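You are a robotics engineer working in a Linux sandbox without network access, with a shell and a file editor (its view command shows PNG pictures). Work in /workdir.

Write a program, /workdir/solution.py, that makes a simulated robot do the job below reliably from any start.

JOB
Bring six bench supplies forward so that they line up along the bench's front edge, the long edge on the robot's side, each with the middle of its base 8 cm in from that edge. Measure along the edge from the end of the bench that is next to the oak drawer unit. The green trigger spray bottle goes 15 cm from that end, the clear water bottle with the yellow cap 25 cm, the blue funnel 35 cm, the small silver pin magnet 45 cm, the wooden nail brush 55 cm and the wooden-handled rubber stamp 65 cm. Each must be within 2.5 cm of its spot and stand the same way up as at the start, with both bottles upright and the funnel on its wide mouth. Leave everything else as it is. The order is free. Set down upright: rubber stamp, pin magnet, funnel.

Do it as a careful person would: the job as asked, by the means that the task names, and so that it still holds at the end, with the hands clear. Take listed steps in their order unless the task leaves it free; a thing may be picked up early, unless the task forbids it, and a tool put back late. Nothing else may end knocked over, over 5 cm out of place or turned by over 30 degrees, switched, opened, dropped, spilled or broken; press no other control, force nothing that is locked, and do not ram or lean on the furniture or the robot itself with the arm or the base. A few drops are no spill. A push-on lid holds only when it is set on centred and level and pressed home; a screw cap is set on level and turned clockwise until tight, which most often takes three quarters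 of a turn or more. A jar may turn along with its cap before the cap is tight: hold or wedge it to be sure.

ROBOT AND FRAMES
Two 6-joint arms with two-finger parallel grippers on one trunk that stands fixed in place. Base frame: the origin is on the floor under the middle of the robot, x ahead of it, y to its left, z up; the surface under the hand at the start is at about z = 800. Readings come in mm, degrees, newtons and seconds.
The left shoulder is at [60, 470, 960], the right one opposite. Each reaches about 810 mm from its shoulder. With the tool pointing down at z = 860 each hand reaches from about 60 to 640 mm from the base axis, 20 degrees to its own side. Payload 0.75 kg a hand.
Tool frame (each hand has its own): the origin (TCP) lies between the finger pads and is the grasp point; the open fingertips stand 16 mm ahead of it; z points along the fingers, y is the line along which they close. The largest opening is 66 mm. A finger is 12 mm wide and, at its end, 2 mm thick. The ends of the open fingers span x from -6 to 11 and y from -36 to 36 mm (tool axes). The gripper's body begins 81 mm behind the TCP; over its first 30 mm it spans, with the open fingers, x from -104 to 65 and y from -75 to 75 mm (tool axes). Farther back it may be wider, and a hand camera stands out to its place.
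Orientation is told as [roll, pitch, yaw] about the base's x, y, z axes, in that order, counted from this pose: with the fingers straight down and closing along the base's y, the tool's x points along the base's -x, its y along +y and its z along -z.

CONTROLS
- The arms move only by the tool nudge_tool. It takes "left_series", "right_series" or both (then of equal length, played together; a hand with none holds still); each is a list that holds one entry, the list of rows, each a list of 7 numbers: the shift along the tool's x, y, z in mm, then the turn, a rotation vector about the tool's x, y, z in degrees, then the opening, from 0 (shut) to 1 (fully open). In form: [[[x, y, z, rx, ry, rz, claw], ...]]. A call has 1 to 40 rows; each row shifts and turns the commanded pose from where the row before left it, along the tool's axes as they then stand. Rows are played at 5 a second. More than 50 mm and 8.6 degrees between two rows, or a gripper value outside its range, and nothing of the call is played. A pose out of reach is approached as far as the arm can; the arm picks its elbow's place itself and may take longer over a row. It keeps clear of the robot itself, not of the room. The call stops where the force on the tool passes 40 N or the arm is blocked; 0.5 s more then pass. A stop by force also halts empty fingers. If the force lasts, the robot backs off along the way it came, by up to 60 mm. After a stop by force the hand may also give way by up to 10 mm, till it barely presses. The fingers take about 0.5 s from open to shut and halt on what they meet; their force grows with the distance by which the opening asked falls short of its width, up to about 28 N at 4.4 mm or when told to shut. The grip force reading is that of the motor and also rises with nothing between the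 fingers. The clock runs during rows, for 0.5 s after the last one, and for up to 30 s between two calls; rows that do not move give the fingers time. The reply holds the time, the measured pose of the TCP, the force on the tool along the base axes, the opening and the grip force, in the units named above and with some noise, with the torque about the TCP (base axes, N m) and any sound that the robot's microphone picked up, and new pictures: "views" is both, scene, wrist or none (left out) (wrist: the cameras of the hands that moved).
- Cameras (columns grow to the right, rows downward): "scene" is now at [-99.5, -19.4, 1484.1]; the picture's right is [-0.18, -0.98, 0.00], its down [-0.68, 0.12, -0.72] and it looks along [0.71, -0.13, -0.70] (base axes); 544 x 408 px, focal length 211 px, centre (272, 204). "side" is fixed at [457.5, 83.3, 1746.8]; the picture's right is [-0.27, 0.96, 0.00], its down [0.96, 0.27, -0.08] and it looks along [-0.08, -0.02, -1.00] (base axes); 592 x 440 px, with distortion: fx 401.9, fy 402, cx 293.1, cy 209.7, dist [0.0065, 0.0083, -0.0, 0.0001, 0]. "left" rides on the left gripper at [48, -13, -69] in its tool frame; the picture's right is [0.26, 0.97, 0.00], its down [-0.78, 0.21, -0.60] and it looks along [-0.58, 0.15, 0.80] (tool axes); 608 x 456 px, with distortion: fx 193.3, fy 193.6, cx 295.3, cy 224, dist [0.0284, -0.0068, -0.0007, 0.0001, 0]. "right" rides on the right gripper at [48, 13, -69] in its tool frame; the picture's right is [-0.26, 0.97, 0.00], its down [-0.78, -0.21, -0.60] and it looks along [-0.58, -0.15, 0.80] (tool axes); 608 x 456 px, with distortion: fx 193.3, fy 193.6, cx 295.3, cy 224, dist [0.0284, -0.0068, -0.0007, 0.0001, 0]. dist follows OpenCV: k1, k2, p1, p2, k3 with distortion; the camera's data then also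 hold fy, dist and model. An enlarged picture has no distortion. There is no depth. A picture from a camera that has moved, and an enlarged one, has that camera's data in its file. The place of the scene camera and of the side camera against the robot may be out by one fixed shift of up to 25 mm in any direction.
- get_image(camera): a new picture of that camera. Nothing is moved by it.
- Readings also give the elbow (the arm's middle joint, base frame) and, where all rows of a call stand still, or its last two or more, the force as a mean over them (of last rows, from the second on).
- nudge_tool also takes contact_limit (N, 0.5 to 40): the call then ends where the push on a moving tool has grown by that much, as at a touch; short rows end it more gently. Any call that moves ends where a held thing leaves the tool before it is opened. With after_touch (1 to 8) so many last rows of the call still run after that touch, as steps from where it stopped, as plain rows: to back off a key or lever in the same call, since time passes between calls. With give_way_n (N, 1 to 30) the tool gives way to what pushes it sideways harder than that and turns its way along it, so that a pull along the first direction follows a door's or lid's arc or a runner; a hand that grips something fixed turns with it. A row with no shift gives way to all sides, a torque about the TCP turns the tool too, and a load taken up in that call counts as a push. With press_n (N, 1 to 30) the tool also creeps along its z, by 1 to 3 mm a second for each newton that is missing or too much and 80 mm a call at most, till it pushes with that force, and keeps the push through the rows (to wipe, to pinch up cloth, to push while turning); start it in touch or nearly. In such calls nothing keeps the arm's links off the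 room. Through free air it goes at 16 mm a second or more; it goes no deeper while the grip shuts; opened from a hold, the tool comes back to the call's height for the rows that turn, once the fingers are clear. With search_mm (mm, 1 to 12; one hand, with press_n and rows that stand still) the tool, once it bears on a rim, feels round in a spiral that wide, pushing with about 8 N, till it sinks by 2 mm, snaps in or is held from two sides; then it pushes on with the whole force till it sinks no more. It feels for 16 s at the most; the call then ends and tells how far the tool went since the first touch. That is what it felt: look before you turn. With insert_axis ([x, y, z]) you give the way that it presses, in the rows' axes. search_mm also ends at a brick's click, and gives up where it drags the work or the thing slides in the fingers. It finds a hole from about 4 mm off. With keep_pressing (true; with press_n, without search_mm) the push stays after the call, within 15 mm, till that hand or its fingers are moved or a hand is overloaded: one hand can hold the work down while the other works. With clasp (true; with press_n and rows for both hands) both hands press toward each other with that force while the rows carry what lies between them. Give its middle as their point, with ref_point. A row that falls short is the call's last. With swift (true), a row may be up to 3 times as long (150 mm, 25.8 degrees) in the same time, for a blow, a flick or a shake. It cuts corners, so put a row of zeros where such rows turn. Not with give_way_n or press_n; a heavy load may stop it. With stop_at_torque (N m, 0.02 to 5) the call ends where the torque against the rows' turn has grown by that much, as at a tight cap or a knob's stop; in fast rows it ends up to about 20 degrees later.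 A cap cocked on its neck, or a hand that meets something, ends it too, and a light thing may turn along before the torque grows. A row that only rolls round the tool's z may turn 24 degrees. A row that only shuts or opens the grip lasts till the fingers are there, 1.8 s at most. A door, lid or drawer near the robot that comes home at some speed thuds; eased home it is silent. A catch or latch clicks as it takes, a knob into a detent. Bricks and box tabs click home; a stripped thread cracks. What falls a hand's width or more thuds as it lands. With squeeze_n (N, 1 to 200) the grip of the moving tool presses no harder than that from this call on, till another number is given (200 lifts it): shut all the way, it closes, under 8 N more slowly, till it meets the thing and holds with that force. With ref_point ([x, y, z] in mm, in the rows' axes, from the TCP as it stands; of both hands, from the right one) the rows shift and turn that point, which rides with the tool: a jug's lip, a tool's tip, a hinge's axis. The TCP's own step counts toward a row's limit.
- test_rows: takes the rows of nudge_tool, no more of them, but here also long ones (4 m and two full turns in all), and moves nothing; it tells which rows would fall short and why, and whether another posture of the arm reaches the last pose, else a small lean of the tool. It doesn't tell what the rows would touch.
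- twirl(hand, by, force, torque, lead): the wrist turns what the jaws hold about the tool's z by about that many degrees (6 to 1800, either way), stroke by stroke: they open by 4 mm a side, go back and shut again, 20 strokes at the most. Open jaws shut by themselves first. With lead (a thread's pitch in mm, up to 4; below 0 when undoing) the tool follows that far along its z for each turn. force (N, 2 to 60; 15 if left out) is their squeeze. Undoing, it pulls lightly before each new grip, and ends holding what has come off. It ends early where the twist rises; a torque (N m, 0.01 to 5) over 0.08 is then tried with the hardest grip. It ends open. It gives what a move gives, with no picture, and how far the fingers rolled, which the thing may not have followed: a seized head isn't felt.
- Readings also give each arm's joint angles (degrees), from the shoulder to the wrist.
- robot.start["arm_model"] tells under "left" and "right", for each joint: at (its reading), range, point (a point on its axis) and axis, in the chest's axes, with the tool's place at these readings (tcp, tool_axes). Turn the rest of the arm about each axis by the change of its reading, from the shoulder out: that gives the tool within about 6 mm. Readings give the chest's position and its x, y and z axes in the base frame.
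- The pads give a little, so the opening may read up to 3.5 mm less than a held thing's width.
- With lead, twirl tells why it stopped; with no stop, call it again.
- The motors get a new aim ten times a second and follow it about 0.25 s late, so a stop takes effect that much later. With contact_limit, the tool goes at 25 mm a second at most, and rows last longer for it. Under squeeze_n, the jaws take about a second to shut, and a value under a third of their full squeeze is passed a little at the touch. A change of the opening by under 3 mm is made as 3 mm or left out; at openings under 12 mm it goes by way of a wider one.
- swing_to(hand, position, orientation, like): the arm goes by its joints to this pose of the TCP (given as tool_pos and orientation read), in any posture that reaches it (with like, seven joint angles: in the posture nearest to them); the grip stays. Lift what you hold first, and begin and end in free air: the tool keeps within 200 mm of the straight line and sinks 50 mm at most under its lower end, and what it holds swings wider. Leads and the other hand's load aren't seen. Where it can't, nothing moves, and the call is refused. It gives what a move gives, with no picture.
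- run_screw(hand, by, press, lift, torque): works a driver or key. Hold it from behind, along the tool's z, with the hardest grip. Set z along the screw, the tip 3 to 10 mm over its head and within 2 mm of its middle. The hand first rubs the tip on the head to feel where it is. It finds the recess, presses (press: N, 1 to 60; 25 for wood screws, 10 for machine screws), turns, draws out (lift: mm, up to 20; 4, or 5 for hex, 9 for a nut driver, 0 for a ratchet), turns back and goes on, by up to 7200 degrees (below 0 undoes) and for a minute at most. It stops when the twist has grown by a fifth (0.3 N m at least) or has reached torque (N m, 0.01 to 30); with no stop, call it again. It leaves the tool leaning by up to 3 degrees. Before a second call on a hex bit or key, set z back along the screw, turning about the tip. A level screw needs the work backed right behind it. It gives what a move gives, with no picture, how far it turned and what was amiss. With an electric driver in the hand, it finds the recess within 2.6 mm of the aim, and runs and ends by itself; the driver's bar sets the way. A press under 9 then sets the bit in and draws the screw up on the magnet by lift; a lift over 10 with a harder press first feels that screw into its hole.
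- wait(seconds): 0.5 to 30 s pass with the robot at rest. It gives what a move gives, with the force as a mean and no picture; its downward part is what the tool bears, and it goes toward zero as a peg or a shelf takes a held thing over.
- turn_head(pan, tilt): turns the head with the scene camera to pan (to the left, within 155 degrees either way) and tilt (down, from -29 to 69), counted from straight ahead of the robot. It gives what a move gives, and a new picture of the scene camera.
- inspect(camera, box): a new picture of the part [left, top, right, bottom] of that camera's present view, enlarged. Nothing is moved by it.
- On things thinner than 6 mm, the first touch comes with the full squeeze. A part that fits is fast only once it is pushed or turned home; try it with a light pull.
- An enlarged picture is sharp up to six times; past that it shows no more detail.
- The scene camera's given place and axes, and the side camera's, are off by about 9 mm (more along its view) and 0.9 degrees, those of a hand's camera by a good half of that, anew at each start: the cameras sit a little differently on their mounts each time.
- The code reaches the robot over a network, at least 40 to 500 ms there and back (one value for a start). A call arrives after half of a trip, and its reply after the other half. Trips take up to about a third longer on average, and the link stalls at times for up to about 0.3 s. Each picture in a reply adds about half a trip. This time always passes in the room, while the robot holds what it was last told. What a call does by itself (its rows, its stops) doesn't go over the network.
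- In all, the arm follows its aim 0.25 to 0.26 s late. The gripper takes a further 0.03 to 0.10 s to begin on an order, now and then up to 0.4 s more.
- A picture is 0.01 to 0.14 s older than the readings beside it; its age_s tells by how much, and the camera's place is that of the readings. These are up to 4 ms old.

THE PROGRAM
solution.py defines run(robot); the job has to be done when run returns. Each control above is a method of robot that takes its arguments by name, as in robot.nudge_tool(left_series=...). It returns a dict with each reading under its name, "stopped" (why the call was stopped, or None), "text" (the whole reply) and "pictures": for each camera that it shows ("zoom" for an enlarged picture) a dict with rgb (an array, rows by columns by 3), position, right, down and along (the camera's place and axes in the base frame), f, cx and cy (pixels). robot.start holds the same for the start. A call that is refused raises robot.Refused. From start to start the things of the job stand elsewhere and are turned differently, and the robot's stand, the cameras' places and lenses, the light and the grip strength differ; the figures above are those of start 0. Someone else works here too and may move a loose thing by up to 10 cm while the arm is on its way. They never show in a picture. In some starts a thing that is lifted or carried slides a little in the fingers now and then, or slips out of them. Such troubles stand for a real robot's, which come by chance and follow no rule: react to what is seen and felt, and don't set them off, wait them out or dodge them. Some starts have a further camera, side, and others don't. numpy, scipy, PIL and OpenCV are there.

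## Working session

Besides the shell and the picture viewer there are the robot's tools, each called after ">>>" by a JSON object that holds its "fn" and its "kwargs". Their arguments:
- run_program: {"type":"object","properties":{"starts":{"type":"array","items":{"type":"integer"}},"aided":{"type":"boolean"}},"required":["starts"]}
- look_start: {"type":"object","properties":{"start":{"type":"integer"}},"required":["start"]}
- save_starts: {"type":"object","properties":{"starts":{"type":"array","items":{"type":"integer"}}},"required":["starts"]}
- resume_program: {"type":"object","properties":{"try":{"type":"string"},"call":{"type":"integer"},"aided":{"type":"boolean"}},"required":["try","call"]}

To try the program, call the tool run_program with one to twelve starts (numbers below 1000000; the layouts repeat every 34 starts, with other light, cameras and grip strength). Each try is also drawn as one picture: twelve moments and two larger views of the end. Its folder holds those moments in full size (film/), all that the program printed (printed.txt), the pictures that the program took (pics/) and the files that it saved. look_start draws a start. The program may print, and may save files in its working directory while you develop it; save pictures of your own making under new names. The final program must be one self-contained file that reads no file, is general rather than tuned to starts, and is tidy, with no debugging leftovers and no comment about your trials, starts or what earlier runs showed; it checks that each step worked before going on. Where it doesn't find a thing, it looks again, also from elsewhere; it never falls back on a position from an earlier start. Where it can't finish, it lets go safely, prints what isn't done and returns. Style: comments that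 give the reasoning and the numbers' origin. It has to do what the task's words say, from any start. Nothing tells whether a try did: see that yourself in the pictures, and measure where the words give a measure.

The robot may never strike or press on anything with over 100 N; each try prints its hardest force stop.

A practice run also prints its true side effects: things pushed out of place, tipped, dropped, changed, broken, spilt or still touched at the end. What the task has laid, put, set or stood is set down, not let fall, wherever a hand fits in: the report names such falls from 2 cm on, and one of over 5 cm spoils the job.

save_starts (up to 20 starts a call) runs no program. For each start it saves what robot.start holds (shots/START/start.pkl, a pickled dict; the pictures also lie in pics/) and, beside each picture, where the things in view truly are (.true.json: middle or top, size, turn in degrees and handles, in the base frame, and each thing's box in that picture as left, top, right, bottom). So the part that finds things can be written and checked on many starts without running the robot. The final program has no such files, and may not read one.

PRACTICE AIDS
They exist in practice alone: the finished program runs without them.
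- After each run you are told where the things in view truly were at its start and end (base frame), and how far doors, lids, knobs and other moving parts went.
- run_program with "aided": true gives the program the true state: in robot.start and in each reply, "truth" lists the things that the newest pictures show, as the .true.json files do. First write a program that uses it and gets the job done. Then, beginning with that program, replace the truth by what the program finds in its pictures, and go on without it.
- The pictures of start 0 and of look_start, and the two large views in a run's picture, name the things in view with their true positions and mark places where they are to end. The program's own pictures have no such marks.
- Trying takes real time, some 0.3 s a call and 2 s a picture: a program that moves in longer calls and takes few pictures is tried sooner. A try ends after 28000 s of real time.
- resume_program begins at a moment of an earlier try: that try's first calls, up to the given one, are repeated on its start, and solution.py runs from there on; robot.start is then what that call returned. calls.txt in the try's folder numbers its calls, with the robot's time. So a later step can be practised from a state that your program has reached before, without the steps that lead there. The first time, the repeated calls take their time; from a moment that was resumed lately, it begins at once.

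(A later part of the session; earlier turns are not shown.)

View /workdir/runs/035_start9194/film.png

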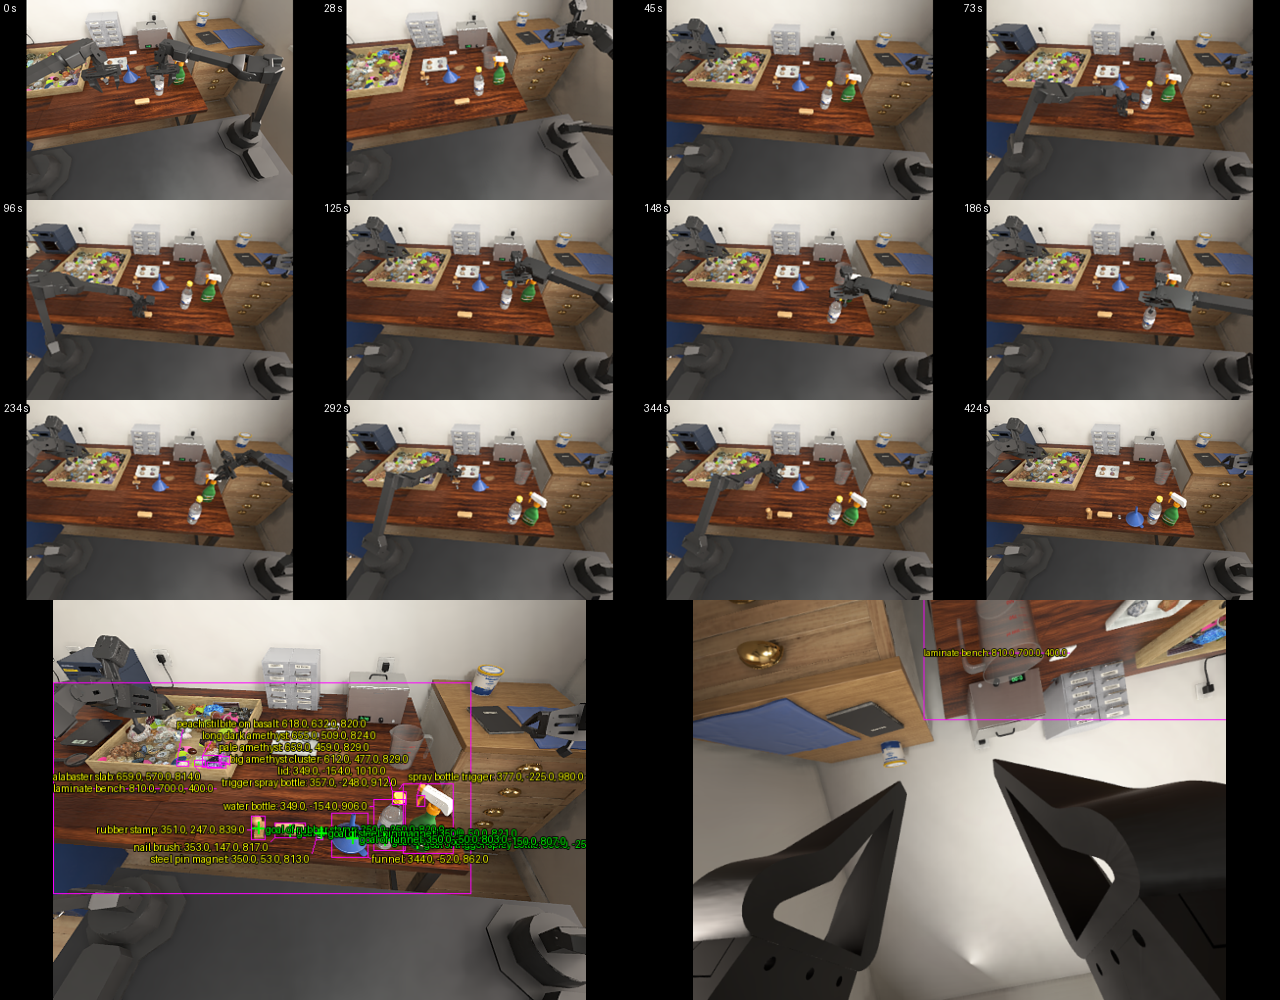

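```bash
cd /workdir && md5sum solution.py solution_037.py && wc -l solution.py src/*.py && ls runs | tail -20 && cat runs/035_start9194/printed.txt && cat runs/035_start9194/calls.txt | sed -n 60,140p
```

```text
d07292bcf04aaf59f1e78a6be3bb5822  solution.py
d07292bcf04aaf59f1e78a6be3bb5822  solution_037.py
  1575 solution.py
    76 src/dev.py
    28 src/drop.py
    26 src/drop2.py
   226 src/p0.py
   434 src/p1.py
   308 src/p2.py
   305 src/p3.py
   302 src/p4.py
  3280 total
036_start9199
036_start9200
036_start9202
036_start9203
036_start9204
036_start9205
036_start9206
036_start9207
037_start9185
037_start9186
037_start9193
037_start9195
037_start9197
037_start9201
037_start9208
037_start9209
037_start9210
037_start9211
037_start9212
037_start9213
60 97.7 s nudge_tool
61 99.5 s nudge_tool
62 101.0 s nudge_tool
63 104.0 s nudge_tool
64 109.7 s nudge_tool
65 109.8 s inspect
66 110.0 s inspect
67 110.2 s inspect
68 110.4 s inspect
69 110.6 s inspect
70 110.8 s inspect
71 112.9 s swing_to
72 114.2 s nudge_tool
73 118.0 s nudge_tool
74 118.1 s inspect
75 118.3 s inspect
76 120.1 s nudge_tool
77 120.9 s nudge_tool
78 123.6 s nudge_tool
79 124.9 s nudge_tool
80 126.1 s nudge_tool
81 127.0 s nudge_tool
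82 129.5 s nudge_tool
83 130.8 s nudge_tool
84 132.0 s nudge_tool
85 132.9 s nudge_tool
86 134.4 s nudge_tool
87 136.5 s nudge_tool
88 138.7 s nudge_tool
89 139.6 s nudge_tool
90 140.1 s inspect
91 140.3 s inspect
92 143.8 s nudge_tool
93 144.7 s nudge_tool
94 146.2 s nudge_tool
95 148.4 s nudge_tool
96 150.5 s nudge_tool
97 152.3 s nudge_tool
98 154.6 s nudge_tool
99 157.7 s nudge_tool
100 161.8 s nudge_tool
101 162.0 s inspect
102 162.2 s inspect
103 162.4 s inspect
104 162.6 s inspect
105 162.8 s inspect
106 163.0 s inspect
107 166.0 s swing_to
108 167.3 s nudge_tool
109 172.2 s nudge_tool
110 172.3 s inspect
111 172.5 s inspect
112 174.2 s nudge_tool
113 175.1 s nudge_tool
114 177.8 s nudge_tool
115 178.6 s nudge_tool
116 180.1 s nudge_tool
117 182.4 s nudge_tool
118 183.2 s nudge_tool
119 185.7 s nudge_tool
120 188.0 s nudge_tool
121 188.8 s nudge_tool
122 189.2 s inspect
123 189.5 s inspect
124 191.4 s nudge_tool
125 192.3 s nudge_tool
126 193.8 s nudge_tool
127 196.0 s nudge_tool
128 198.3 s nudge_tool
129 200.1 s nudge_tool
130 201.6 s nudge_tool
131 204.6 s nudge_tool
132 209.4 s nudge_tool
133 209.5 s inspect
134 209.7 s inspect
135 210.0 s inspect
136 210.2 s inspect
137 210.3 s inspect
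138 210.6 s inspect
139 213.1 s swing_to
140 214.5 s nudge_tool
```

```bash
cd /workdir && cat src/p4.py
```

```text
# ------------------------------------------------------------------ the job

# Corners of the room in which the arms can work, with the height of a bottle at its far side.
WORKROOM = np.array([(190, -440, TOP), (190, 520, TOP), (780, 560, TOP), (780, -420, TOP),
                     (720, -330, TOP + 230), (720, 150, TOP + 230)])
# Poses of the left hand, above the bottles, from which its camera overlooks the bench.
OUTLOOKS = np.array([(400, 210, 1105, -30, 25), (540, 380, 1105, -35, 35), (430, 40, 1105, -20, 35)], float)
ALLOWED = 25.0          # from the task
GOOD_ENOUGH = 17.0      # leaves room for twice the map's error of about 4 mm
MOST_MOVES, MOST_FAILURES = 25, 6       # in all, and for one thing


class Job:
    def __init__(self, robot):
        self.robot = robot
        self.arms = [Arm(robot, "left"), Arm(robot, "right")]
        self.bench, self.things, self.clutter = None, {}, np.zeros((1, 3))
        self.unseen = list(KINDS)       # not shown standing by the last survey, nor by a look since
        self.bare = {}          # for each thing, the share of its place that then looked like bare bench
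        self.failures = {kind: [] for kind in KINDS}        # the grips of moves that were given up
        self.plain = None       # the head camera's whole view, at the place that the robot tells
        self.head = None        # that camera in the map

    # -------------------------------------------------------------- the head's map

    def bodies(self, *without):
        return [self.bench] + [thing for thing in self.things.values() if thing not in without]

    def head_view(self, zoom):
        """An enlarged view of the arms' workroom, from tiles that overlap by 4 pixels."""
        size = self.plain.size
        pixels = self.plain.project(WORKROOM)[0].clip(0, size)
        tile, low = size // zoom, pixels.min(0)
        counts = np.ceil((pixels.max(0) - low - 4) / (tile - 4)).clip(1).astype(int)
        low = np.minimum(low, size - 4 - counts * (tile - 4)).clip(0).astype(int)
        corners = [low + (tile - 4) * step for step in np.ndindex(*counts)]
        replies = [self.robot.inspect(camera="scene", box=np.r_[corner, corner + tile].tolist()) for corner in corners]
        return View(stitch([reply["pictures"]["zoom"] for reply in replies]), self.head)

    def first_survey(self):
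        """Makes the map.  Every spot is measured from the bench's edges, so both have to be sure."""
        for pan in (5, -15, 25):
            picture = self.robot.turn_head(pan=pan, tilt=48)["pictures"]["scene"]
            self.plain, self.head = View(picture, camera_of(picture)), camera_of(picture)
            view = self.head_view(4)
            self.bench = find_bench(view)
            things = find_all(view, self.bench) if self.bench else {}
            if self.bench and edges_agree(view, self.bench):
                self.things = things
                return self.survey(view)
        raise Trouble("the bench's corner by the drawer unit was not found")

    def search(self, view):
        """Looks all over a picture for the things that are not accounted for."""
        known = [thing for kind, thing in self.things.items() if kind not in self.unseen]
        found = find_things(view, self.bench, self.unseen, known)
        self.things.update(found)
        self.unseen = [kind for kind in self.unseen if kind not in found]

    def survey(self, view=None):
        """Brings the map up to date, with both arms at rest."""
        view = view or self.head_view(4)
        self.unseen = list(KINDS)
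        for kind, thing in list(self.things.items()):
            seen, earned = refit(view, self.bodies(thing), thing, 14, spread([6, 6, 0], [0, 0, 10]))
            if earned > 0.45:       # a known place needs less credit than a new find
                self.things[kind] = seen
                self.unseen.remove(kind)
            elif filling(view, self.bodies(), thing)[1] > 0.5:      # gone, not merely hidden
                del self.things[kind]
        self.search(view)
        self.bare = {kind: filling(view, self.bodies(), thing)[1] for kind, thing in self.things.items()}
        self.clutter = find_clutter(view, self.bench, self.bodies()[1:])

    def check_still(self):
        """Raises Trouble if bare bench shows where a thing stood.  An arm can only hide it."""
        view = self.head_view(2)
        for kind, thing in self.things.items():
            if filling(view, self.bodies(), thing)[1] > self.bare.get(kind, 1) + 0.4:
                raise Trouble(f"the {kind.name} has been moved")

    # -------------------------------------------------------------- the hands' cameras

    def find_held(self, arm, picture, riders):
        """Finds how the thing sits in the fingers: first whether it has slid down, then finely."""
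        self.check_grip(arm)
        tool = arm.tool
        arm.held = arm.gripped.copy()
        arm.held.p -= UP @ tool.R * sunk(View(picture, tool, arm.mount, riders), self.bodies(), tool.carry(arm.held))
        arm.gripped = arm.held.copy()
        view = View(picture, arm.mount, riders=[arm.mount.own_axes(rider) for rider in riders])
        fit([(view, [arm.held])], {arm.held: spread([3, 1, 3], [1.5, 4, 3])}, (12, 8, 5, 3))

    def look(self, arm, target=None, first=False):
        """Finds the hand in the map, and with it the target or the thing held.  Returns the view."""
        picture = arm.picture()
        riders = fingers(arm.width)
        if arm.held:
            self.find_held(arm, picture, riders)
            riders.append(arm.held)
        doubt = arm.misreading.come_to(arm.q)
        believed, bodies = arm.tool, [body.copy() for body in self.bodies(target)] + ([target] if target else [])
        view = View(picture, arm.tool, arm.mount, riders)
        tool, camera = view.carrier, view.camera
        # At the first look the picture may be shifted and rolled by up to three deviations.
        trials = []
        for roll in np.arange(-9, 10, 3) if first else (0,):
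            twist = turn(camera.R[:, 2] * np.radians(roll))
            tool.p, tool.R = camera.p + twist @ (believed.p - camera.p), twist @ believed.R
            trials.append((*best_shift(view, outline(view, bodies), 45 if first else 18), tool.p, tool.R))
        shift, _, tool.p, tool.R = max(trials, key=lambda trial: trial[1])
        loose = {body: spread([3, 3, 0], [0, 0, 4]) for body in bodies[1:]}
        remaining = fit([(view, bodies)], {tool: doubt, **loose}, (14, 10, 7, 5, 3, 3), shift, {tool: believed})
        if target:
            # Someone may have pushed it a little; it is followed if it clearly fits better there.
            earned = credit(view, bodies[:-1], target)
            moved, better = refit(view, bodies[:-1], target, 40, STANDING)
            if better > max(earned + 0.2, 0.5):
                target.p, target.R = moved.p, moved.R
            elif earned < 0.1 or (earned < 0.3 and filling(view, bodies, target)[0] < 0.4):
                raise Trouble(f"the {target.kind.name} is not where it was")
        arm.misreading.learn(tool.offset_from(believed), remaining[tool])
        return view

    def overlook(self, arm, outlook, first=False):
        """Looks over the bench from above, also for things that the head has not found."""
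        def look_over():
            arm.anchor()
            arm.go(outlook * [1, arm.outward, 1, arm.outward, 1], 30)
            self.search(self.look(arm, first=first))
        self.attempt(arm, look_over)
        self.insist(arm, lambda: arm.go(arm.rest, 30))

    # -------------------------------------------------------------- one move

    def check_grip(self, arm):
        """The pads give by up to 3.5 mm; a grip a little off the planned height adds some more."""
        kind = arm.held.kind
        if not 0.5 * kind.width < arm.width < kind.width + 8:
            raise Trouble(f"the fingers do not hold the {kind.name} as planned ({arm.width:.0f} mm)")

    def take(self, move):
        """Brings the open fingers round the thing and shuts them."""
        arm, thing, kind = move.arm, move.thing, move.thing.kind
        arm.anchor()
        arm.open_to(kind.opening)
        descent = max(np.flatnonzero(move.way_in[:, 2] > ABOVE_ALL - 15).max(), 1)
        arm.follow(move.way_in[:descent + 1], 30)
        self.check_still()      # while the hand is still above everything
        if descent + 1 < len(move.way_in):
            arm.follow(move.way_in[descent:], 20)
        # The nearer the hand comes, the better its camera tells the rest of the way.
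        for distance, within in ((BACK_OFF, 5), (35, 3), (0, 1.5)):
            for _ in range(3):
                arm.go(backed_off(np.r_[thing.p + UP * kind.height, move.grip[3:]], distance), 8)
                arm.settle(within)
                self.look(arm, thing)
                arm.pose = backed_off(np.r_[thing.p + UP * kind.height, move.grip[3:]], distance)
                if arm.miss() < 2 * within + 2:
                    break
            arm.settle(within)
        arm.open_to(0, squeeze_n=kind.squeeze)
        # Closing has centred the thing between the fingers, and turned a flat one into line.
        thing.R = about(2, askew(thing, arm.pose[3])) @ thing.R
        arm.held = arm.tool.own_axes(self.things.pop(kind))
        arm.held.p[1] -= arm.held.place(UP * kind.height)[1]
        arm.gripped = arm.held.copy()
        self.check_grip(arm)

    def bring(self, move):
        """Lifts the thing and carries it till its base hangs level, just over its place."""
        arm, kind = move.arm, move.thing.kind
        arm.go(np.r_[arm.pose[:2], move.way_over[0, 2:]], 8)
        arm.settle(4)
        self.look(arm)
        if (arm.tool.R @ arm.held.place(UP * kind.height))[2] < -7:       # half a light thing's clearance
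            raise Trouble(f"the {kind.name} has slid in the fingers")
        self.check_still()
        arm.follow(move.way_over, 18)
        for _ in range(3):
            arm.settle(3)
            self.look(arm)
            # A thing that has swung in the fingers is tilted back, unless that is within the fit's noise.
            swung = np.degrees(np.arcsin(arm.tool.carry(arm.held).R[:, 2] @ about(2, arm.pose[3])[:, 0]))
            arm.pose[4] += swung * (abs(swung) > 4)
            arm.pose[:3] = move.place + UP * kind.clearance - axes_of(arm.pose) @ arm.held.p
            if arm.miss() < 6 and abs(swung) <= 4:
                break
            arm.go(arm.pose, 8)
        arm.settle(2)
        self.check_grip(arm)

    def set_down(self, arm):
        """Lowers the thing held till the bench takes it over, so that the soft arm stays behind.

        In free air the hand stays within 4 mm of a short step down and 12 mm of a long one.
        """
        level = arm.tool.p[2] - (arm.tool.carry(arm.held).points[:, 2].min() - TOP)
        for above in (8, -4, -7, -10, -13):
            arm.go(np.r_[arm.pose[:2], level + above, arm.pose[3:]], 6 if above > 0 else 3, learn=False)
            behind, arm.pose[2] = arm.tool.p[2] - arm.pose[2], arm.tool.p[2]
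            if behind > (12 if above > 0 else 4):
                break
            if above > 0:
                arm.settle(2)
        if behind > 8:      # it has touched early: take the push back before the fingers open
            arm.drive(arm.q[None], learn=False)

    def let_go(self, arm):
        """Enters the thing in the map where it now stands; the fingers open as the arm withdraws."""
        thing = arm.tool.carry(arm.held)
        self.things[thing.kind] = Body([*thing.p[:2], TOP], about(2, thing.yaw), kind=thing.kind)
        arm.held, arm.opening = None, thing.kind.opening

    def withdraw(self, arm):
        arm.open_to(arm.opening, squeeze_n=200)
        if arm.pose[2] < ABOVE_ALL - 15:
            arm.go(backed_off(arm.pose, BACK_OFF), 10)
        arm.follow(free_route(arm, arm.pose, arm.rest, arm.opening, cloud(self.things.values()))[1], 28)

    def attempt(self, arm, *steps):
        """Does steps till one fails; tells whether all have worked."""
        try:
            for step in steps:
                step()
            return True
        except (Trouble, self.robot.Refused) as trouble:
            print(f"Setback: {trouble}.")
            arm.pose = arm.true_pose()
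            return False

    def insist(self, arm, way_to_rest):
        """Nothing can go on while an arm is in the way, so its way to its rest is tried thrice."""
        if not any(self.attempt(arm, way_to_rest) for _ in range(3)):
            raise Trouble(f"the {arm.side} arm cannot get to its rest")

    def clear(self, arm):
        """Sets down what the hand holds, wherever that is, and brings the arm to its rest."""
        if arm.held:
            for _ in range(3):
                if arm.width < 3 or self.attempt(arm, lambda: self.set_down(arm)):
                    break
            self.let_go(arm)
        self.insist(arm, lambda: self.withdraw(arm))

    def carry_out(self, move):
        if not self.attempt(move.arm, lambda: self.take(move), lambda: self.bring(move)):
            self.failures[move.thing.kind].append(move.grip)
        self.clear(move.arm)

    # -------------------------------------------------------------- the whole

    def off_spot(self, thing):
        return np.linalg.norm(self.bench.own_axes(thing).p[:2] - [EDGE_IN, thing.kind.along])

    def unfinished(self):
        return [thing for thing in self.things.values() if self.off_spot(thing) > GOOD_ENOUGH]

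    def raise_arm(self, arm):
        """Up first, above the bottles; the hand leans meanwhile, so that the arm need not stretch."""
        x, y, z, heading, tilt = arm.pose
        arm.go(np.array([x, y, max(z, ABOVE_ALL), heading, max(tilt, 25)]), 15)
        arm.go(arm.rest, 30)

    def work(self):
        """Moves one thing at a time, each time from a fresh map, till none is left or none can be."""
        for arm in self.arms:
            self.insist(arm, lambda: self.raise_arm(arm))
            arm.find_mount()
        self.first_survey()
        for arm in self.arms:
            self.overlook(arm, OUTLOOKS[0], first=True)
        outlooks = [(arm, outlook) for outlook in OUTLOOKS[::-1] for arm in self.arms]
        for _ in range(MOST_MOVES):
            wanted = [thing for thing in self.unfinished() if len(self.failures[thing.kind]) < MOST_FAILURES]
            planner = Planner(self.arms, self.bench, list(self.things.values()), wanted, self.clutter, self.failures)
            move = planner.next_move()
            if move:
                self.carry_out(move)
                self.survey()
            elif self.unseen and outlooks:
                self.overlook(*outlooks.pop(0))
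            else:
                break

    def report(self):
        for kind in KINDS:
            if kind in self.unseen or kind not in self.things:
                print(f"Not done: the {kind.name} is not seen standing on the bench.")
            elif self.off_spot(self.things[kind]) > ALLOWED:
                print(f"Not done: the {kind.name} is {self.off_spot(self.things[kind]):.0f} mm from its spot.")


def run(robot):
    job = Job(robot)
    try:
        job.work()
    except (Trouble, robot.Refused) as trouble:
        print(f"Stopped: {trouble}.")
    job.report()
```

```bash
cd /workdir && cat src/p2.py && cat src/dev.py && cat build.py && ls runs/035_start9194 && ls runs/035_start9194/pics | grep right
```

```text
# ------------------------------------------------------------------ the arms
# A pose of a hand is (x, y, z, heading, tilt) in the map: the fingers lean forward from straight
# down by the tilt, toward the heading, and always close along a level line.

# The links, as the robot's arm model gives them; the upper arm is cranked by 60 mm.
UPPER, CRANK, FORE, HAND = np.hypot(300, 60), np.degrees(np.arctan2(60, 300)), 300.0, 200.0
FULL_OPENING = 66.0
STRETCHED = 440.0       # from the shoulder to the wrist: beyond this the elbow's lever shrinks fast
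BACKWARD, FORWARD, STILL = range(3)     # how a joint has last turned


def axes_of(poses):
    return about(2, poses[..., 3]) @ about(1, 180 - poses[..., 4])


def polar(shoulder, poses):
    """Poses as the arm has them: the wrist's bearing and reach, z, the heading from that bearing, the tilt."""
    x, y = np.moveaxis((poses[..., :3] - HAND * axes_of(poses)[..., 2] - shoulder)[..., :2], -1, 0)
    bearing = np.degrees(np.arctan2(y, x))
    return np.stack([bearing, np.hypot(x, y), poses[..., 2], poses[..., 3] - bearing, poses[..., 4]], -1)


def from_polar(shoulder, places):
    poses = places + places[..., :1] * np.eye(5)[3]
    wrist = shoulder + about(2, places[..., 0])[..., 0] * places[..., 1:2]
    poses[..., :2] = (wrist + HAND * axes_of(poses)[..., 2])[..., :2]
    return poses


def chain(shoulder, q):
    """The tool's place and axes at joint angles q, and a point and the axis of each joint."""
    q = np.moveaxis(q, -1, 0)
    swing = about(2, q[0])
    elbow = shoulder + UPPER * (swing @ about(1, q[1] + CRANK))[..., 2]
    fore = swing @ about(1, q[1] + q[2])
    wrist = elbow + FORE * fore[..., 2]
    rolled = fore @ about(2, q[3])
    R = rolled @ about(1, q[4]) @ about(2, q[5])
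    points = np.stack(np.broadcast_arrays(shoulder, shoulder, elbow, wrist, wrist, wrist), -2)
    axes = np.stack([swing[..., 2], swing[..., 1], swing[..., 1], fore[..., 2], rolled[..., 1], R[..., 2]], -2)
    return wrist + HAND * R[..., 2], R, points, axes


def reach_of(q):
    """How far the wrist is out from the shoulder, seen from above."""
    return UPPER * np.sin(np.radians(q[..., 1] + CRANK)) + FORE * np.sin(np.radians(q[..., 1] + q[..., 2]))


def joints_for(shoulder, p, R):
    """The joint angles (elbow up) for poses of the tool, and the wrist's way from the shoulder."""
    wrist = p - HAND * R[..., 2] - shoulder
    stretch = np.linalg.norm(wrist, axis=-1)
    d = np.clip(stretch, 50, UPPER + FORE - 1)
    swing = np.degrees(np.arctan2(wrist[..., 1], wrist[..., 0]))
    line = np.degrees(np.arccos(wrist[..., 2] / stretch))
    upper = line - np.degrees(np.arccos((UPPER ** 2 + d ** 2 - FORE ** 2) / (2 * UPPER * d))) - CRANK
    fore = line + np.degrees(np.arccos((FORE ** 2 + d ** 2 - UPPER ** 2) / (2 * FORE * d)))
    M = flip(about(2, swing) @ about(1, fore)) @ R
    hand = np.degrees([np.arctan2(M[..., 1, 2], M[..., 0, 2]), np.arccos(np.clip(M[..., 2, 2], -1, 1)),
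                       np.arctan2(M[..., 2, 1], -M[..., 2, 0])])
    return np.stack([swing, upper, fore - upper, *hand], -1), stretch


class Misreading:
    """A Kalman filter for how far a hand truly lies from where its motors are read.

    Its state is an offset of each joint, of the tool on its wrist and of the map against the
    base, and a rest that belongs to the posture of the last look and fades away from it.  The
    deviations follow the robot's description: some millimetres, and 2 to 6 degrees.
    """

    REST = spread(3, 0.7)

    def __init__(self, shoulder):
        self.shoulder, self.last, self.state = shoulder, np.zeros(6), np.zeros(24)
        self.covariance = block_diag(np.eye(6) * np.radians(1.5) ** 2, spread(3, 3), spread(12, 0.7), self.REST)

    def likeness(self, q):
        return np.exp(-np.linalg.norm(q - self.last, axis=-1) / 80)

    def effects(self, q):
        """The shift and turn of the tool for each entry of the state."""
        p, R, points, axes = chain(self.shoulder, q)
        H = np.zeros(p.shape[:-1] + (6, 24))
        H[..., :3, :6], H[..., 3:, :6] = flip(np.cross(axes, p[..., None, :] - points)), flip(axes)
        H[..., :3, 6:9] = H[..., 3:, 9:12] = R
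        H[..., 12:18] = np.eye(6)
        H[..., :3, 15:18] = flip(np.cross(np.eye(3), p[..., None, :] - [450, 0, TOP]))
        H[..., 18:] = np.eye(6) * self.likeness(q)[..., None, None]
        return H

    def error(self, q):
        e = self.effects(q) @ self.state
        return e[..., :3], turn(e[..., 3:])

    def come_to(self, q):
        """Moves the rest to the posture q; returns the covariance of the tool's pose there."""
        kept = self.likeness(q)
        fade = np.r_[np.ones(18), np.full(6, kept)]
        self.last, self.state = q, self.state * fade
        self.covariance = self.covariance * np.outer(fade, fade)
        self.covariance[18:, 18:] += (1 - kept ** 2) * self.REST + spread(0.7, 0.15)
        H = self.effects(q)
        return H @ self.covariance @ H.T

    def learn(self, correction, remaining):
        """Takes in a fit that began with the covariance from come_to."""
        H = self.effects(self.last)
        before = H @ self.covariance @ H.T
        gain = self.covariance @ H.T @ np.linalg.inv(before)
        self.state = self.state + gain @ correction
        self.covariance = self.covariance - gain @ (before - remaining) @ gain.T


class Arm:
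    """Moves one hand to poses of the map, in spite of soft joints and misread poses."""

    def __init__(self, robot, side):
        self.robot, self.side, self.outward = robot, side, 1 if side == "left" else -1
        self.shoulder = np.array([60.0, 470.0 * self.outward, 960.0])
        self.misreading = Misreading(self.shoulder)
        self.read(robot.start)
        self.sense, self.more_lag = np.full(6, BACKWARD), np.zeros((3, 6))
        self.command = self.as_read(robot.start)        # a guess till anchor() is called
        self.opening = FULL_OPENING
        # Up to this reach of the wrist, raising a bottle by the shoulder reads as less than 40 N.
        self.lifts_to = 505.0
        self.pose = np.r_[self.as_read(robot.start).p, 0, 0]
        self.mount = self.as_read(robot.start).own_axes(camera_of(robot.start["pictures"][side]))
        # Out here the arm hides nothing from the head, and its camera faces the wall.
        self.rest = np.array([430, 440 * self.outward, 1180, -8 * self.outward, 58.0])
        self.held = None        # the thing in the fingers, in the tool's axes
        self.gripped = None     # the same as the fingers closed on it, and as far as it has slid since

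    def as_read(self, reply):
        R = Rotation.from_euler("xyz", reply[self.side + "_orientation"], degrees=True).as_matrix()
        return Body(reply[self.side + "_tool_pos"], R * [-1, 1, -1])

    def read(self, reply):
        tool = self.as_read(reply)
        self.q, self.stretch = joints_for(self.shoulder, tool.p, tool.R)
        self.width, self.angles = reply[self.side + "_width"], reply[self.side + "_joint angles"]

    def anchor(self):
        """Commands the present pose outright; rows only change the command, and stops upset it."""
        self.sense[:], self.more_lag[:] = STILL, 0
        command = Body(*chain(self.shoulder, self.q - self.lag(self.q))[:2])
        angles = Rotation.from_matrix(command.R * [-1, 1, -1]).as_euler("xyz", degrees=True)
        with contextlib.suppress(self.robot.Refused):       # the old command then still holds
            self.read(self.robot.swing_to(hand=self.side, position=command.p.tolist(), orientation=angles.tolist(),
                                          like=[float(angle) for angle in self.angles]))
            self.command = command

    @property
    def tool(self):
        """Where the tool is believed to be."""
        p, R = chain(self.shoulder, self.q)[:2]
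        shift, twist = self.misreading.error(self.q)
        return Body(p + shift, twist @ R)

    def true_pose(self):
        tool = self.tool
        heading = np.degrees(np.arctan2(-tool.R[0, 1], tool.R[1, 1]))
        tilt = np.degrees(np.arctan2(about(2, heading)[:, 0] @ tool.R[:, 2], -tool.R[2, 2]))
        return np.r_[tool.p, self.pose[3] + wrap(heading - self.pose[3]), tilt]

    def joints(self, poses, rounds=3):
        """The readings at which the tool truly has these poses, and the wrist's stretch."""
        p, R = poses[..., :3], axes_of(poses)
        q, stretch = joints_for(self.shoulder, p, R)
        for _ in range(rounds):
            shift, twist = self.misreading.error(q)
            q, stretch = joints_for(self.shoulder, p - shift, flip(twist) @ R)
        return q, stretch

    def reaches(self, poses):
        return reach_of(self.joints(poses, 1)[0])

    def play(self, rows, views="none", **options):
        """Plays rows of shifts and turns, 40 to a call; raises Stopped if they are cut short."""
        for first in range(0, len(rows), 40):
            series = [[*map(float, row), self.opening / FULL_OPENING] for row in rows[first:first + 40]]
            reply = self.robot.nudge_tool(**{self.side + "_series": [series]}, views=views, **options)
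            self.read(reply)
            if reply["stopped"] or "out of reach" in reply["text"]:
                self.command = self.as_read(reply)      # the robot goes on from about there
                why = (reply["stopped"] or "a pose is out of reach").split(";")[0]
                raise Stopped(f"the {self.side} arm did not finish its move ({why})")
        return reply

    @property
    def laden(self):
        return self.held is not None and self.held.kind.heavy

    def lag(self, q):
        """Reading less command of each joint, in degrees, after it has turned as self.sense tells.

        Friction stops a joint short and the weight pulls it down, the shoulder the more the
        farther the arm reaches out.  The numbers are this arm's usual ones, backward and forward;
        a joint that is to stand still is commanded halfway between.
        """
        reach, load = reach_of(q) / 500, float(self.laden)
        backward = np.array([0.15, (2.3 + 0.8 * load) * reach, 0.9 + 0.3 * load, 0.1, 0.35, 0.15])
        forward = np.array([-0.1, (0.8 + 0.9 * load) * reach - 0.95, -0.15 + 0.3 * load, -0.1, -0.15, -0.15])
        return (np.array([backward, forward, (backward + forward) / 2]) + self.more_lag)[self.sense, np.arange(6)]

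    def spare_shoulder(self, path):
        """The same heights without raising the shoulder, where that takes the hand only a little farther out.

        Far out, a shoulder that bears a bottle sticks, and its effort reads as a push on the tool
        that stops the robot.  With the forearm about level, the elbow's lever is its length.
        """
        spared = np.maximum.accumulate(np.maximum(path[:, 1], self.q[1])) - path[:, 1]
        reach = reach_of(self.q)
        if not self.laden or reach < self.lifts_to or spared.max() > 4:      # 4 degrees are 13 mm
            return path
        R = chain(self.shoulder, path)[1]
        wrist = chain(self.shoulder, path + np.outer(spared, [0, 1, -reach / FORE, 0, 0, 0]))[2][:, 3]
        return joints_for(self.shoulder, wrist + HAND * R[..., 2], R)[0]

    def drive(self, path, learn=True):
        """Runs through joint readings, one a row, with each joint's command ahead by its lag.

        Returns False if friction has stopped the arm: when it is nearly straight, the joints have
        so little lever along it that their friction alone can read as the robot's limit of 40 N.
        """
        self.more_lag *= np.exp(-abs(path[-1] - self.q).max() / 30)    # it was learned for this posture
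        path = self.spare_shoulder(path)
        self.sense[1] = STILL       # only the shoulder has friction enough to stand safely within it
        rows = []
        for before, q in zip([self.q, *path], path):
            self.sense = np.where(abs(q - before) > 0.01, np.where(q > before, FORWARD, BACKWARD), self.sense)
            command = Body(*chain(self.shoulder, q - self.lag(q))[:2])
            step, self.command = self.command.own_axes(command), command
            twist = vector_of(step.R)       # a row may take 50 mm and 8.6 degrees
            n = 1 + int(max(np.linalg.norm(step.p) / 48, np.degrees(np.linalg.norm(twist)) / 8.3))
            rows += [[*(step.p @ turn(twist * k / n) / n), *np.degrees(twist / n)] for k in range(n)]
        try:
            self.play(rows + [np.zeros(6)])
        except Stopped as stop:
            if self.stretch < STRETCHED or "force" not in str(stop):
                raise
            if self.laden:      # this arm has more friction than usual: every stop shortens its lift
                self.lifts_to = max(min(self.lifts_to, reach_of(self.q)) - 10, STRETCHED)
            return False
        if learn:
            self.more_lag[self.sense, np.arange(6)] += self.q - path[-1]
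            self.more_lag = self.more_lag.clip(-2, 2)
        return True

    def timed(self, poses, pace):
        """Joint readings along poses, at most pace mm a row, with a gentle start and end."""
        q = self.joints(poses)[0]
        q += np.linspace(1, 0, len(q))[:, None] * (self.q - q[0])
        rows = np.maximum(np.linalg.norm(np.diff(poses[:, :3], axis=0), axis=1) / pace,
                          abs(np.diff(q, axis=0) * [1, 1.5, 1.5, 1, 1, 1]).max(1) / (1.5 + pace / 7))
        clock = np.r_[0, np.cumsum(rows + 1e-6)]
        speed = np.r_[0.3, 0.7, np.ones(max(int(clock[-1]) - 1, 0)), 0.7, 0.3]
        ticks = np.cumsum(speed) / speed.sum() * clock[-1]
        return np.array([np.interp(ticks, clock, joint) for joint in q.T]).T

    def follow(self, poses, pace, learn=True):
        """Goes through poses; stopped by friction, it sags, gets back onto its way and goes on."""
        self.pose = poses[-1].copy()
        for _ in range(3):
            if self.drive(self.timed(poses, pace), learn):
                return
            nearest = np.linalg.norm(poses[:, :3] - self.tool.p, axis=1).argmin()
            poses = np.vstack([self.true_pose(), poses[nearest:]])
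        raise Trouble(f"the {self.side} arm is stopped again and again")

    def go(self, pose, pace, learn=True):
        self.follow(np.linspace(self.pose, pose, 12), pace, learn)

    def goal(self):
        """The joint readings that come as near to the pose as the shoulder allows."""
        return self.spare_shoulder(self.joints(self.pose[None])[0])[0]

    def miss(self):
        return np.linalg.norm(chain(self.shoulder, self.goal())[0] - chain(self.shoulder, self.q)[0])

    def settle(self, within):
        """Nudges the joints that friction has left short till the tool is that near its pose."""
        for _ in range(5):
            gap = self.goal() - self.q
            if self.miss() < within and abs(gap[3:]).max() < 2:
                break
            levers = np.radians([550, 550, 450, 150, 200, 60])     # mm at the tool for a degree
            gap[abs(gap) * levers < within / 2.5] = 0
            if not self.drive(self.q + np.outer([0.5, 1], gap)):
                break

    def open_to(self, opening, **options):
        self.opening = opening
        self.play([np.zeros(6)] * 3, **options)

    def picture(self):
        return self.play([np.zeros(6)], "wrist")["pictures"][self.side]

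    def find_mount(self):
        """Corrects the camera's place on the hand by where it sees the fingers, open and shut."""
        scenes = []
        for opening in (0.0, FULL_OPENING / 2, FULL_OPENING):
            self.open_to(opening)
            scenes.append((View(self.picture(), self.mount), fingers(self.width)))
        fit(scenes, {self.mount: spread(4, 0.6)}, (30, 24, 18, 13, 9, 6, 4, 3, 3))


# ================================================================== development hooks
import pickle, time, traceback
_LOG, _TXT, _TRUTH = [], [], {}
_TN = {'trigger spray bottle':'spray bottle','water bottle':'water bottle','funnel':'funnel','nail brush':'nail brush','rubber stamp':'rubber stamp','steel pin magnet':'pin magnet'}
np.set_printoptions(precision=1, suppress=True, linewidth=200)
def _say(*a):
    _TXT.append(' '.join(str(x) for x in a))
    with open(_OUT, 'a') as f: f.write(_TXT[-1] + '\n')
_OUT = 'dev.txt'
def _slim(r):
    r = dict(r); r.pop('arm_model', None)
    if r.get('pictures'):
        r['pictures'] = {k: dict(p, rgb=None) for k, p in r['pictures'].items()}
    return r
class _Spy:
    def __init__(s, robot): s.robot, s.start, s.Refused = robot, robot.start, robot.Refused; _LOG.append(('start', {}, _slim(robot.start))); s.t = 0
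    def __getattr__(s, name):
        def call(**kw):
            r = getattr(s.robot, name)(**kw); _LOG.append((name, kw, _slim(r))); s.t = r.get('time', s.t)
            for t in r.get('truth') or []: _TRUTH[_TN.get(t['name'], t['name'])] = t
            if r.get('stopped') or 'out of reach' in r['text'] or 'sound' in r['text']: _say('!! call', len(_LOG) - 1, r.get('stopped'), [l for l in r['text'].split('\n') if 'reach' in l or 'sound' in l])
            return r
        return call
def _wrap(cls, name, after=None, before=None):
    f = getattr(cls, name)
    def g(self, *a, **k):
        st = before(self, *a, **k) if before else None
        try: out = f(self, *a, **k)
        except Trouble as e: _say('   TROUBLE in', name, e); raise
        if after: after(self, st, out, *a, **k)
        return out
    setattr(cls, name, g)
def _true(name):
    t, b = _TRUTH.get(name), _TRUTH.get('laminate bench')
    if t and b: return np.array(t['centre'][:2]) + about(2, t['yaw'])[:2, 0] * {'funnel': -10, 'spray bottle': 9.5}.get(name, 0) - np.array(b['centre'][:2]) + [540, 1100]
def _surveyed(job, st, out, *a):
    txt = []
    for k in KINDS:
        t = job.things.get(k)
        if t is None: txt.append(k.name[:5] + ' MISSING'); continue
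        l = job.bench.own_axes(t).p[:2]; tr = _true(k.name)
        txt.append('%s %s%s' % (k.name[:5], l.round().astype(int), '' if tr is None else ' e%s' % (l - tr).round().astype(int)))
    _say('survey@%d' % (len(_LOG) - 1), ' '.join(txt), 'clutter', len(job.clutter))
def _looked(job, st, view, arm, target=None, first=False):
    d = arm.tool.offset_from(st[0]); T = target or None
    bs = job.bodies(); sh = [agreement(view, bs, b) for b in bs]
    _say('  look@%d' % (len(_LOG) - 1), arm.side[0], 'd', d[:3], np.degrees(d[3:]), 'agree', ' '.join('%.1f' % s if n > 10 else '-' for s, n in sh),
         ('target d%s cr%.2f' % ((T.p - st[1])[:2], credit(view, job.bodies(T), T))) if T else '',
         ('held d%s lean%.1f z%.1f w%.1f true %s' % (arm.held.p - st[1], arm.tool.carry(arm.held).lean, arm.tool.carry(arm.held).p[2] - TOP, arm.width, _held(job, arm))) if arm.held else '')
    _VIEWS.append((len(_LOG) - 1, view.carrier.p, view.carrier.R, arm.mount.p, arm.mount.R, arm.width, [(b.kind and b.kind.name, b.p, b.R) for b in bs], arm.held and (arm.held.kind.name, arm.held.p, arm.held.R), arm.q))
def _held(job, arm):
    n = arm.held.kind.name; t = _TRUTH.get(n)
    if t and _true(n) is not None: return 'e%s z%.1f lean%s' % (job.bench.own_axes(arm.tool.carry(arm.held)).p[:2] - _true(n), t['foot_top_z'][0] - TOP, t['tilt'])
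_VIEWS = []
_wrap(Job, 'survey', _surveyed)
_wrap(Job, 'look', _looked, lambda job, arm, target=None, first=False: (arm.tool, (target or arm.held or ORIGIN).p.copy()))
_wrap(Job, 'carry_out', None, lambda job, m: _say('MOVE@%d t%.0f' % (len(_LOG) - 1, job.robot.t), m.thing.kind.name, m.arm.side, m.grip, '->', m.way_over[-1], 'cost %.1f' % m.cost))
_wrap(Job, 'take', lambda job, st, out, m: _say('  gripped w', m.arm.width, 'miss', m.arm.tool.p - m.arm.pose[:3]))
_wrap(Job, 'set_down', lambda job, st, out, arm: _say('  down@%d' % (len(_LOG) - 1), 'z %.1f' % (arm.tool.carry(arm.held).points[:, 2].min() - TOP), 'calls', len(_LOG) - st), lambda job, arm: len(_LOG))
_wrap(Arm, 'find_mount', lambda arm, st, out: _say('mount', arm.side, arm.mount.offset_from(st) * [1, 1, 1, 57, 57, 57]), lambda arm: arm.mount.copy())
_wrap(Arm, 'settle', lambda arm, st, out, w: _say('     settle %.1f: %.1f -> %.1f in %d' % (w, st[0], arm.miss(), len(_LOG) - st[1])) if len(_LOG) > st[1] else None, lambda arm, w: (arm.miss(), len(_LOG)))
_DRIVES = []
_wrap(Arm, 'drive', lambda arm, st, out, path, learn=True: out and _DRIVES.append((len(_LOG) - 1, arm.side, st, path, arm.q, joints_for(arm.shoulder, arm.command.p, arm.command.R)[0], arm.sense.copy(), arm.held and arm.held.kind.name, learn)), lambda arm, *a, **k: arm.q)
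_run = run
def run(robot):
    import resource
    try: resource.setrlimit(resource.RLIMIT_DATA, (1500 << 20,) * 2)
    except Exception as e: _say('no limit', e)
    spy = _Spy(robot); t0 = time.time()
    try: _run(spy)
    except Exception: _say(traceback.format_exc()); print(traceback.format_exc()[-400:])
    finally:
        _say('END t', spy.t, 'calls', len(_LOG), 'real %.0f' % (time.time() - t0), 'rss', resource.getrusage(0).ru_maxrss >> 10)
        pickle.dump((_LOG, _VIEWS), open('log.pkl', 'wb')); pickle.dump(_DRIVES, open('drives.pkl', 'wb'))
import sys,glob
s=''.join(open(f).read() for f in sorted(glob.glob('src/p[0-9].py')))
open('lib.py','w').write(s)
if len(sys.argv)>1: open('solution.py','w').write(s+(open('src/dev.py').read() if sys.argv[1]=='dev' else ''))
calls.txt
film
film.png
pics
printed.txt
solution.py
000_right.json
000_right.png
015_right.json
015_right.png
017_right.json
017_right.png
020_right.json
020_right.png
036_right.json
036_right.png
094_right.json
094_right.png
099_right.json
099_right.png
104_right.json
104_right.png
108_right.json
108_right.png
113_right.json
113_right.png
136_right.json
136_right.png
139_right.json
139_right.png
142_right.json
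142_right.png
146_right.json
146_right.png
150_right.json
150_right.png
173_right.json
173_right.png
177_right.json
177_right.png
179_right.json
179_right.png
184_right.json
184_right.png
190_right.json
190_right.png
```

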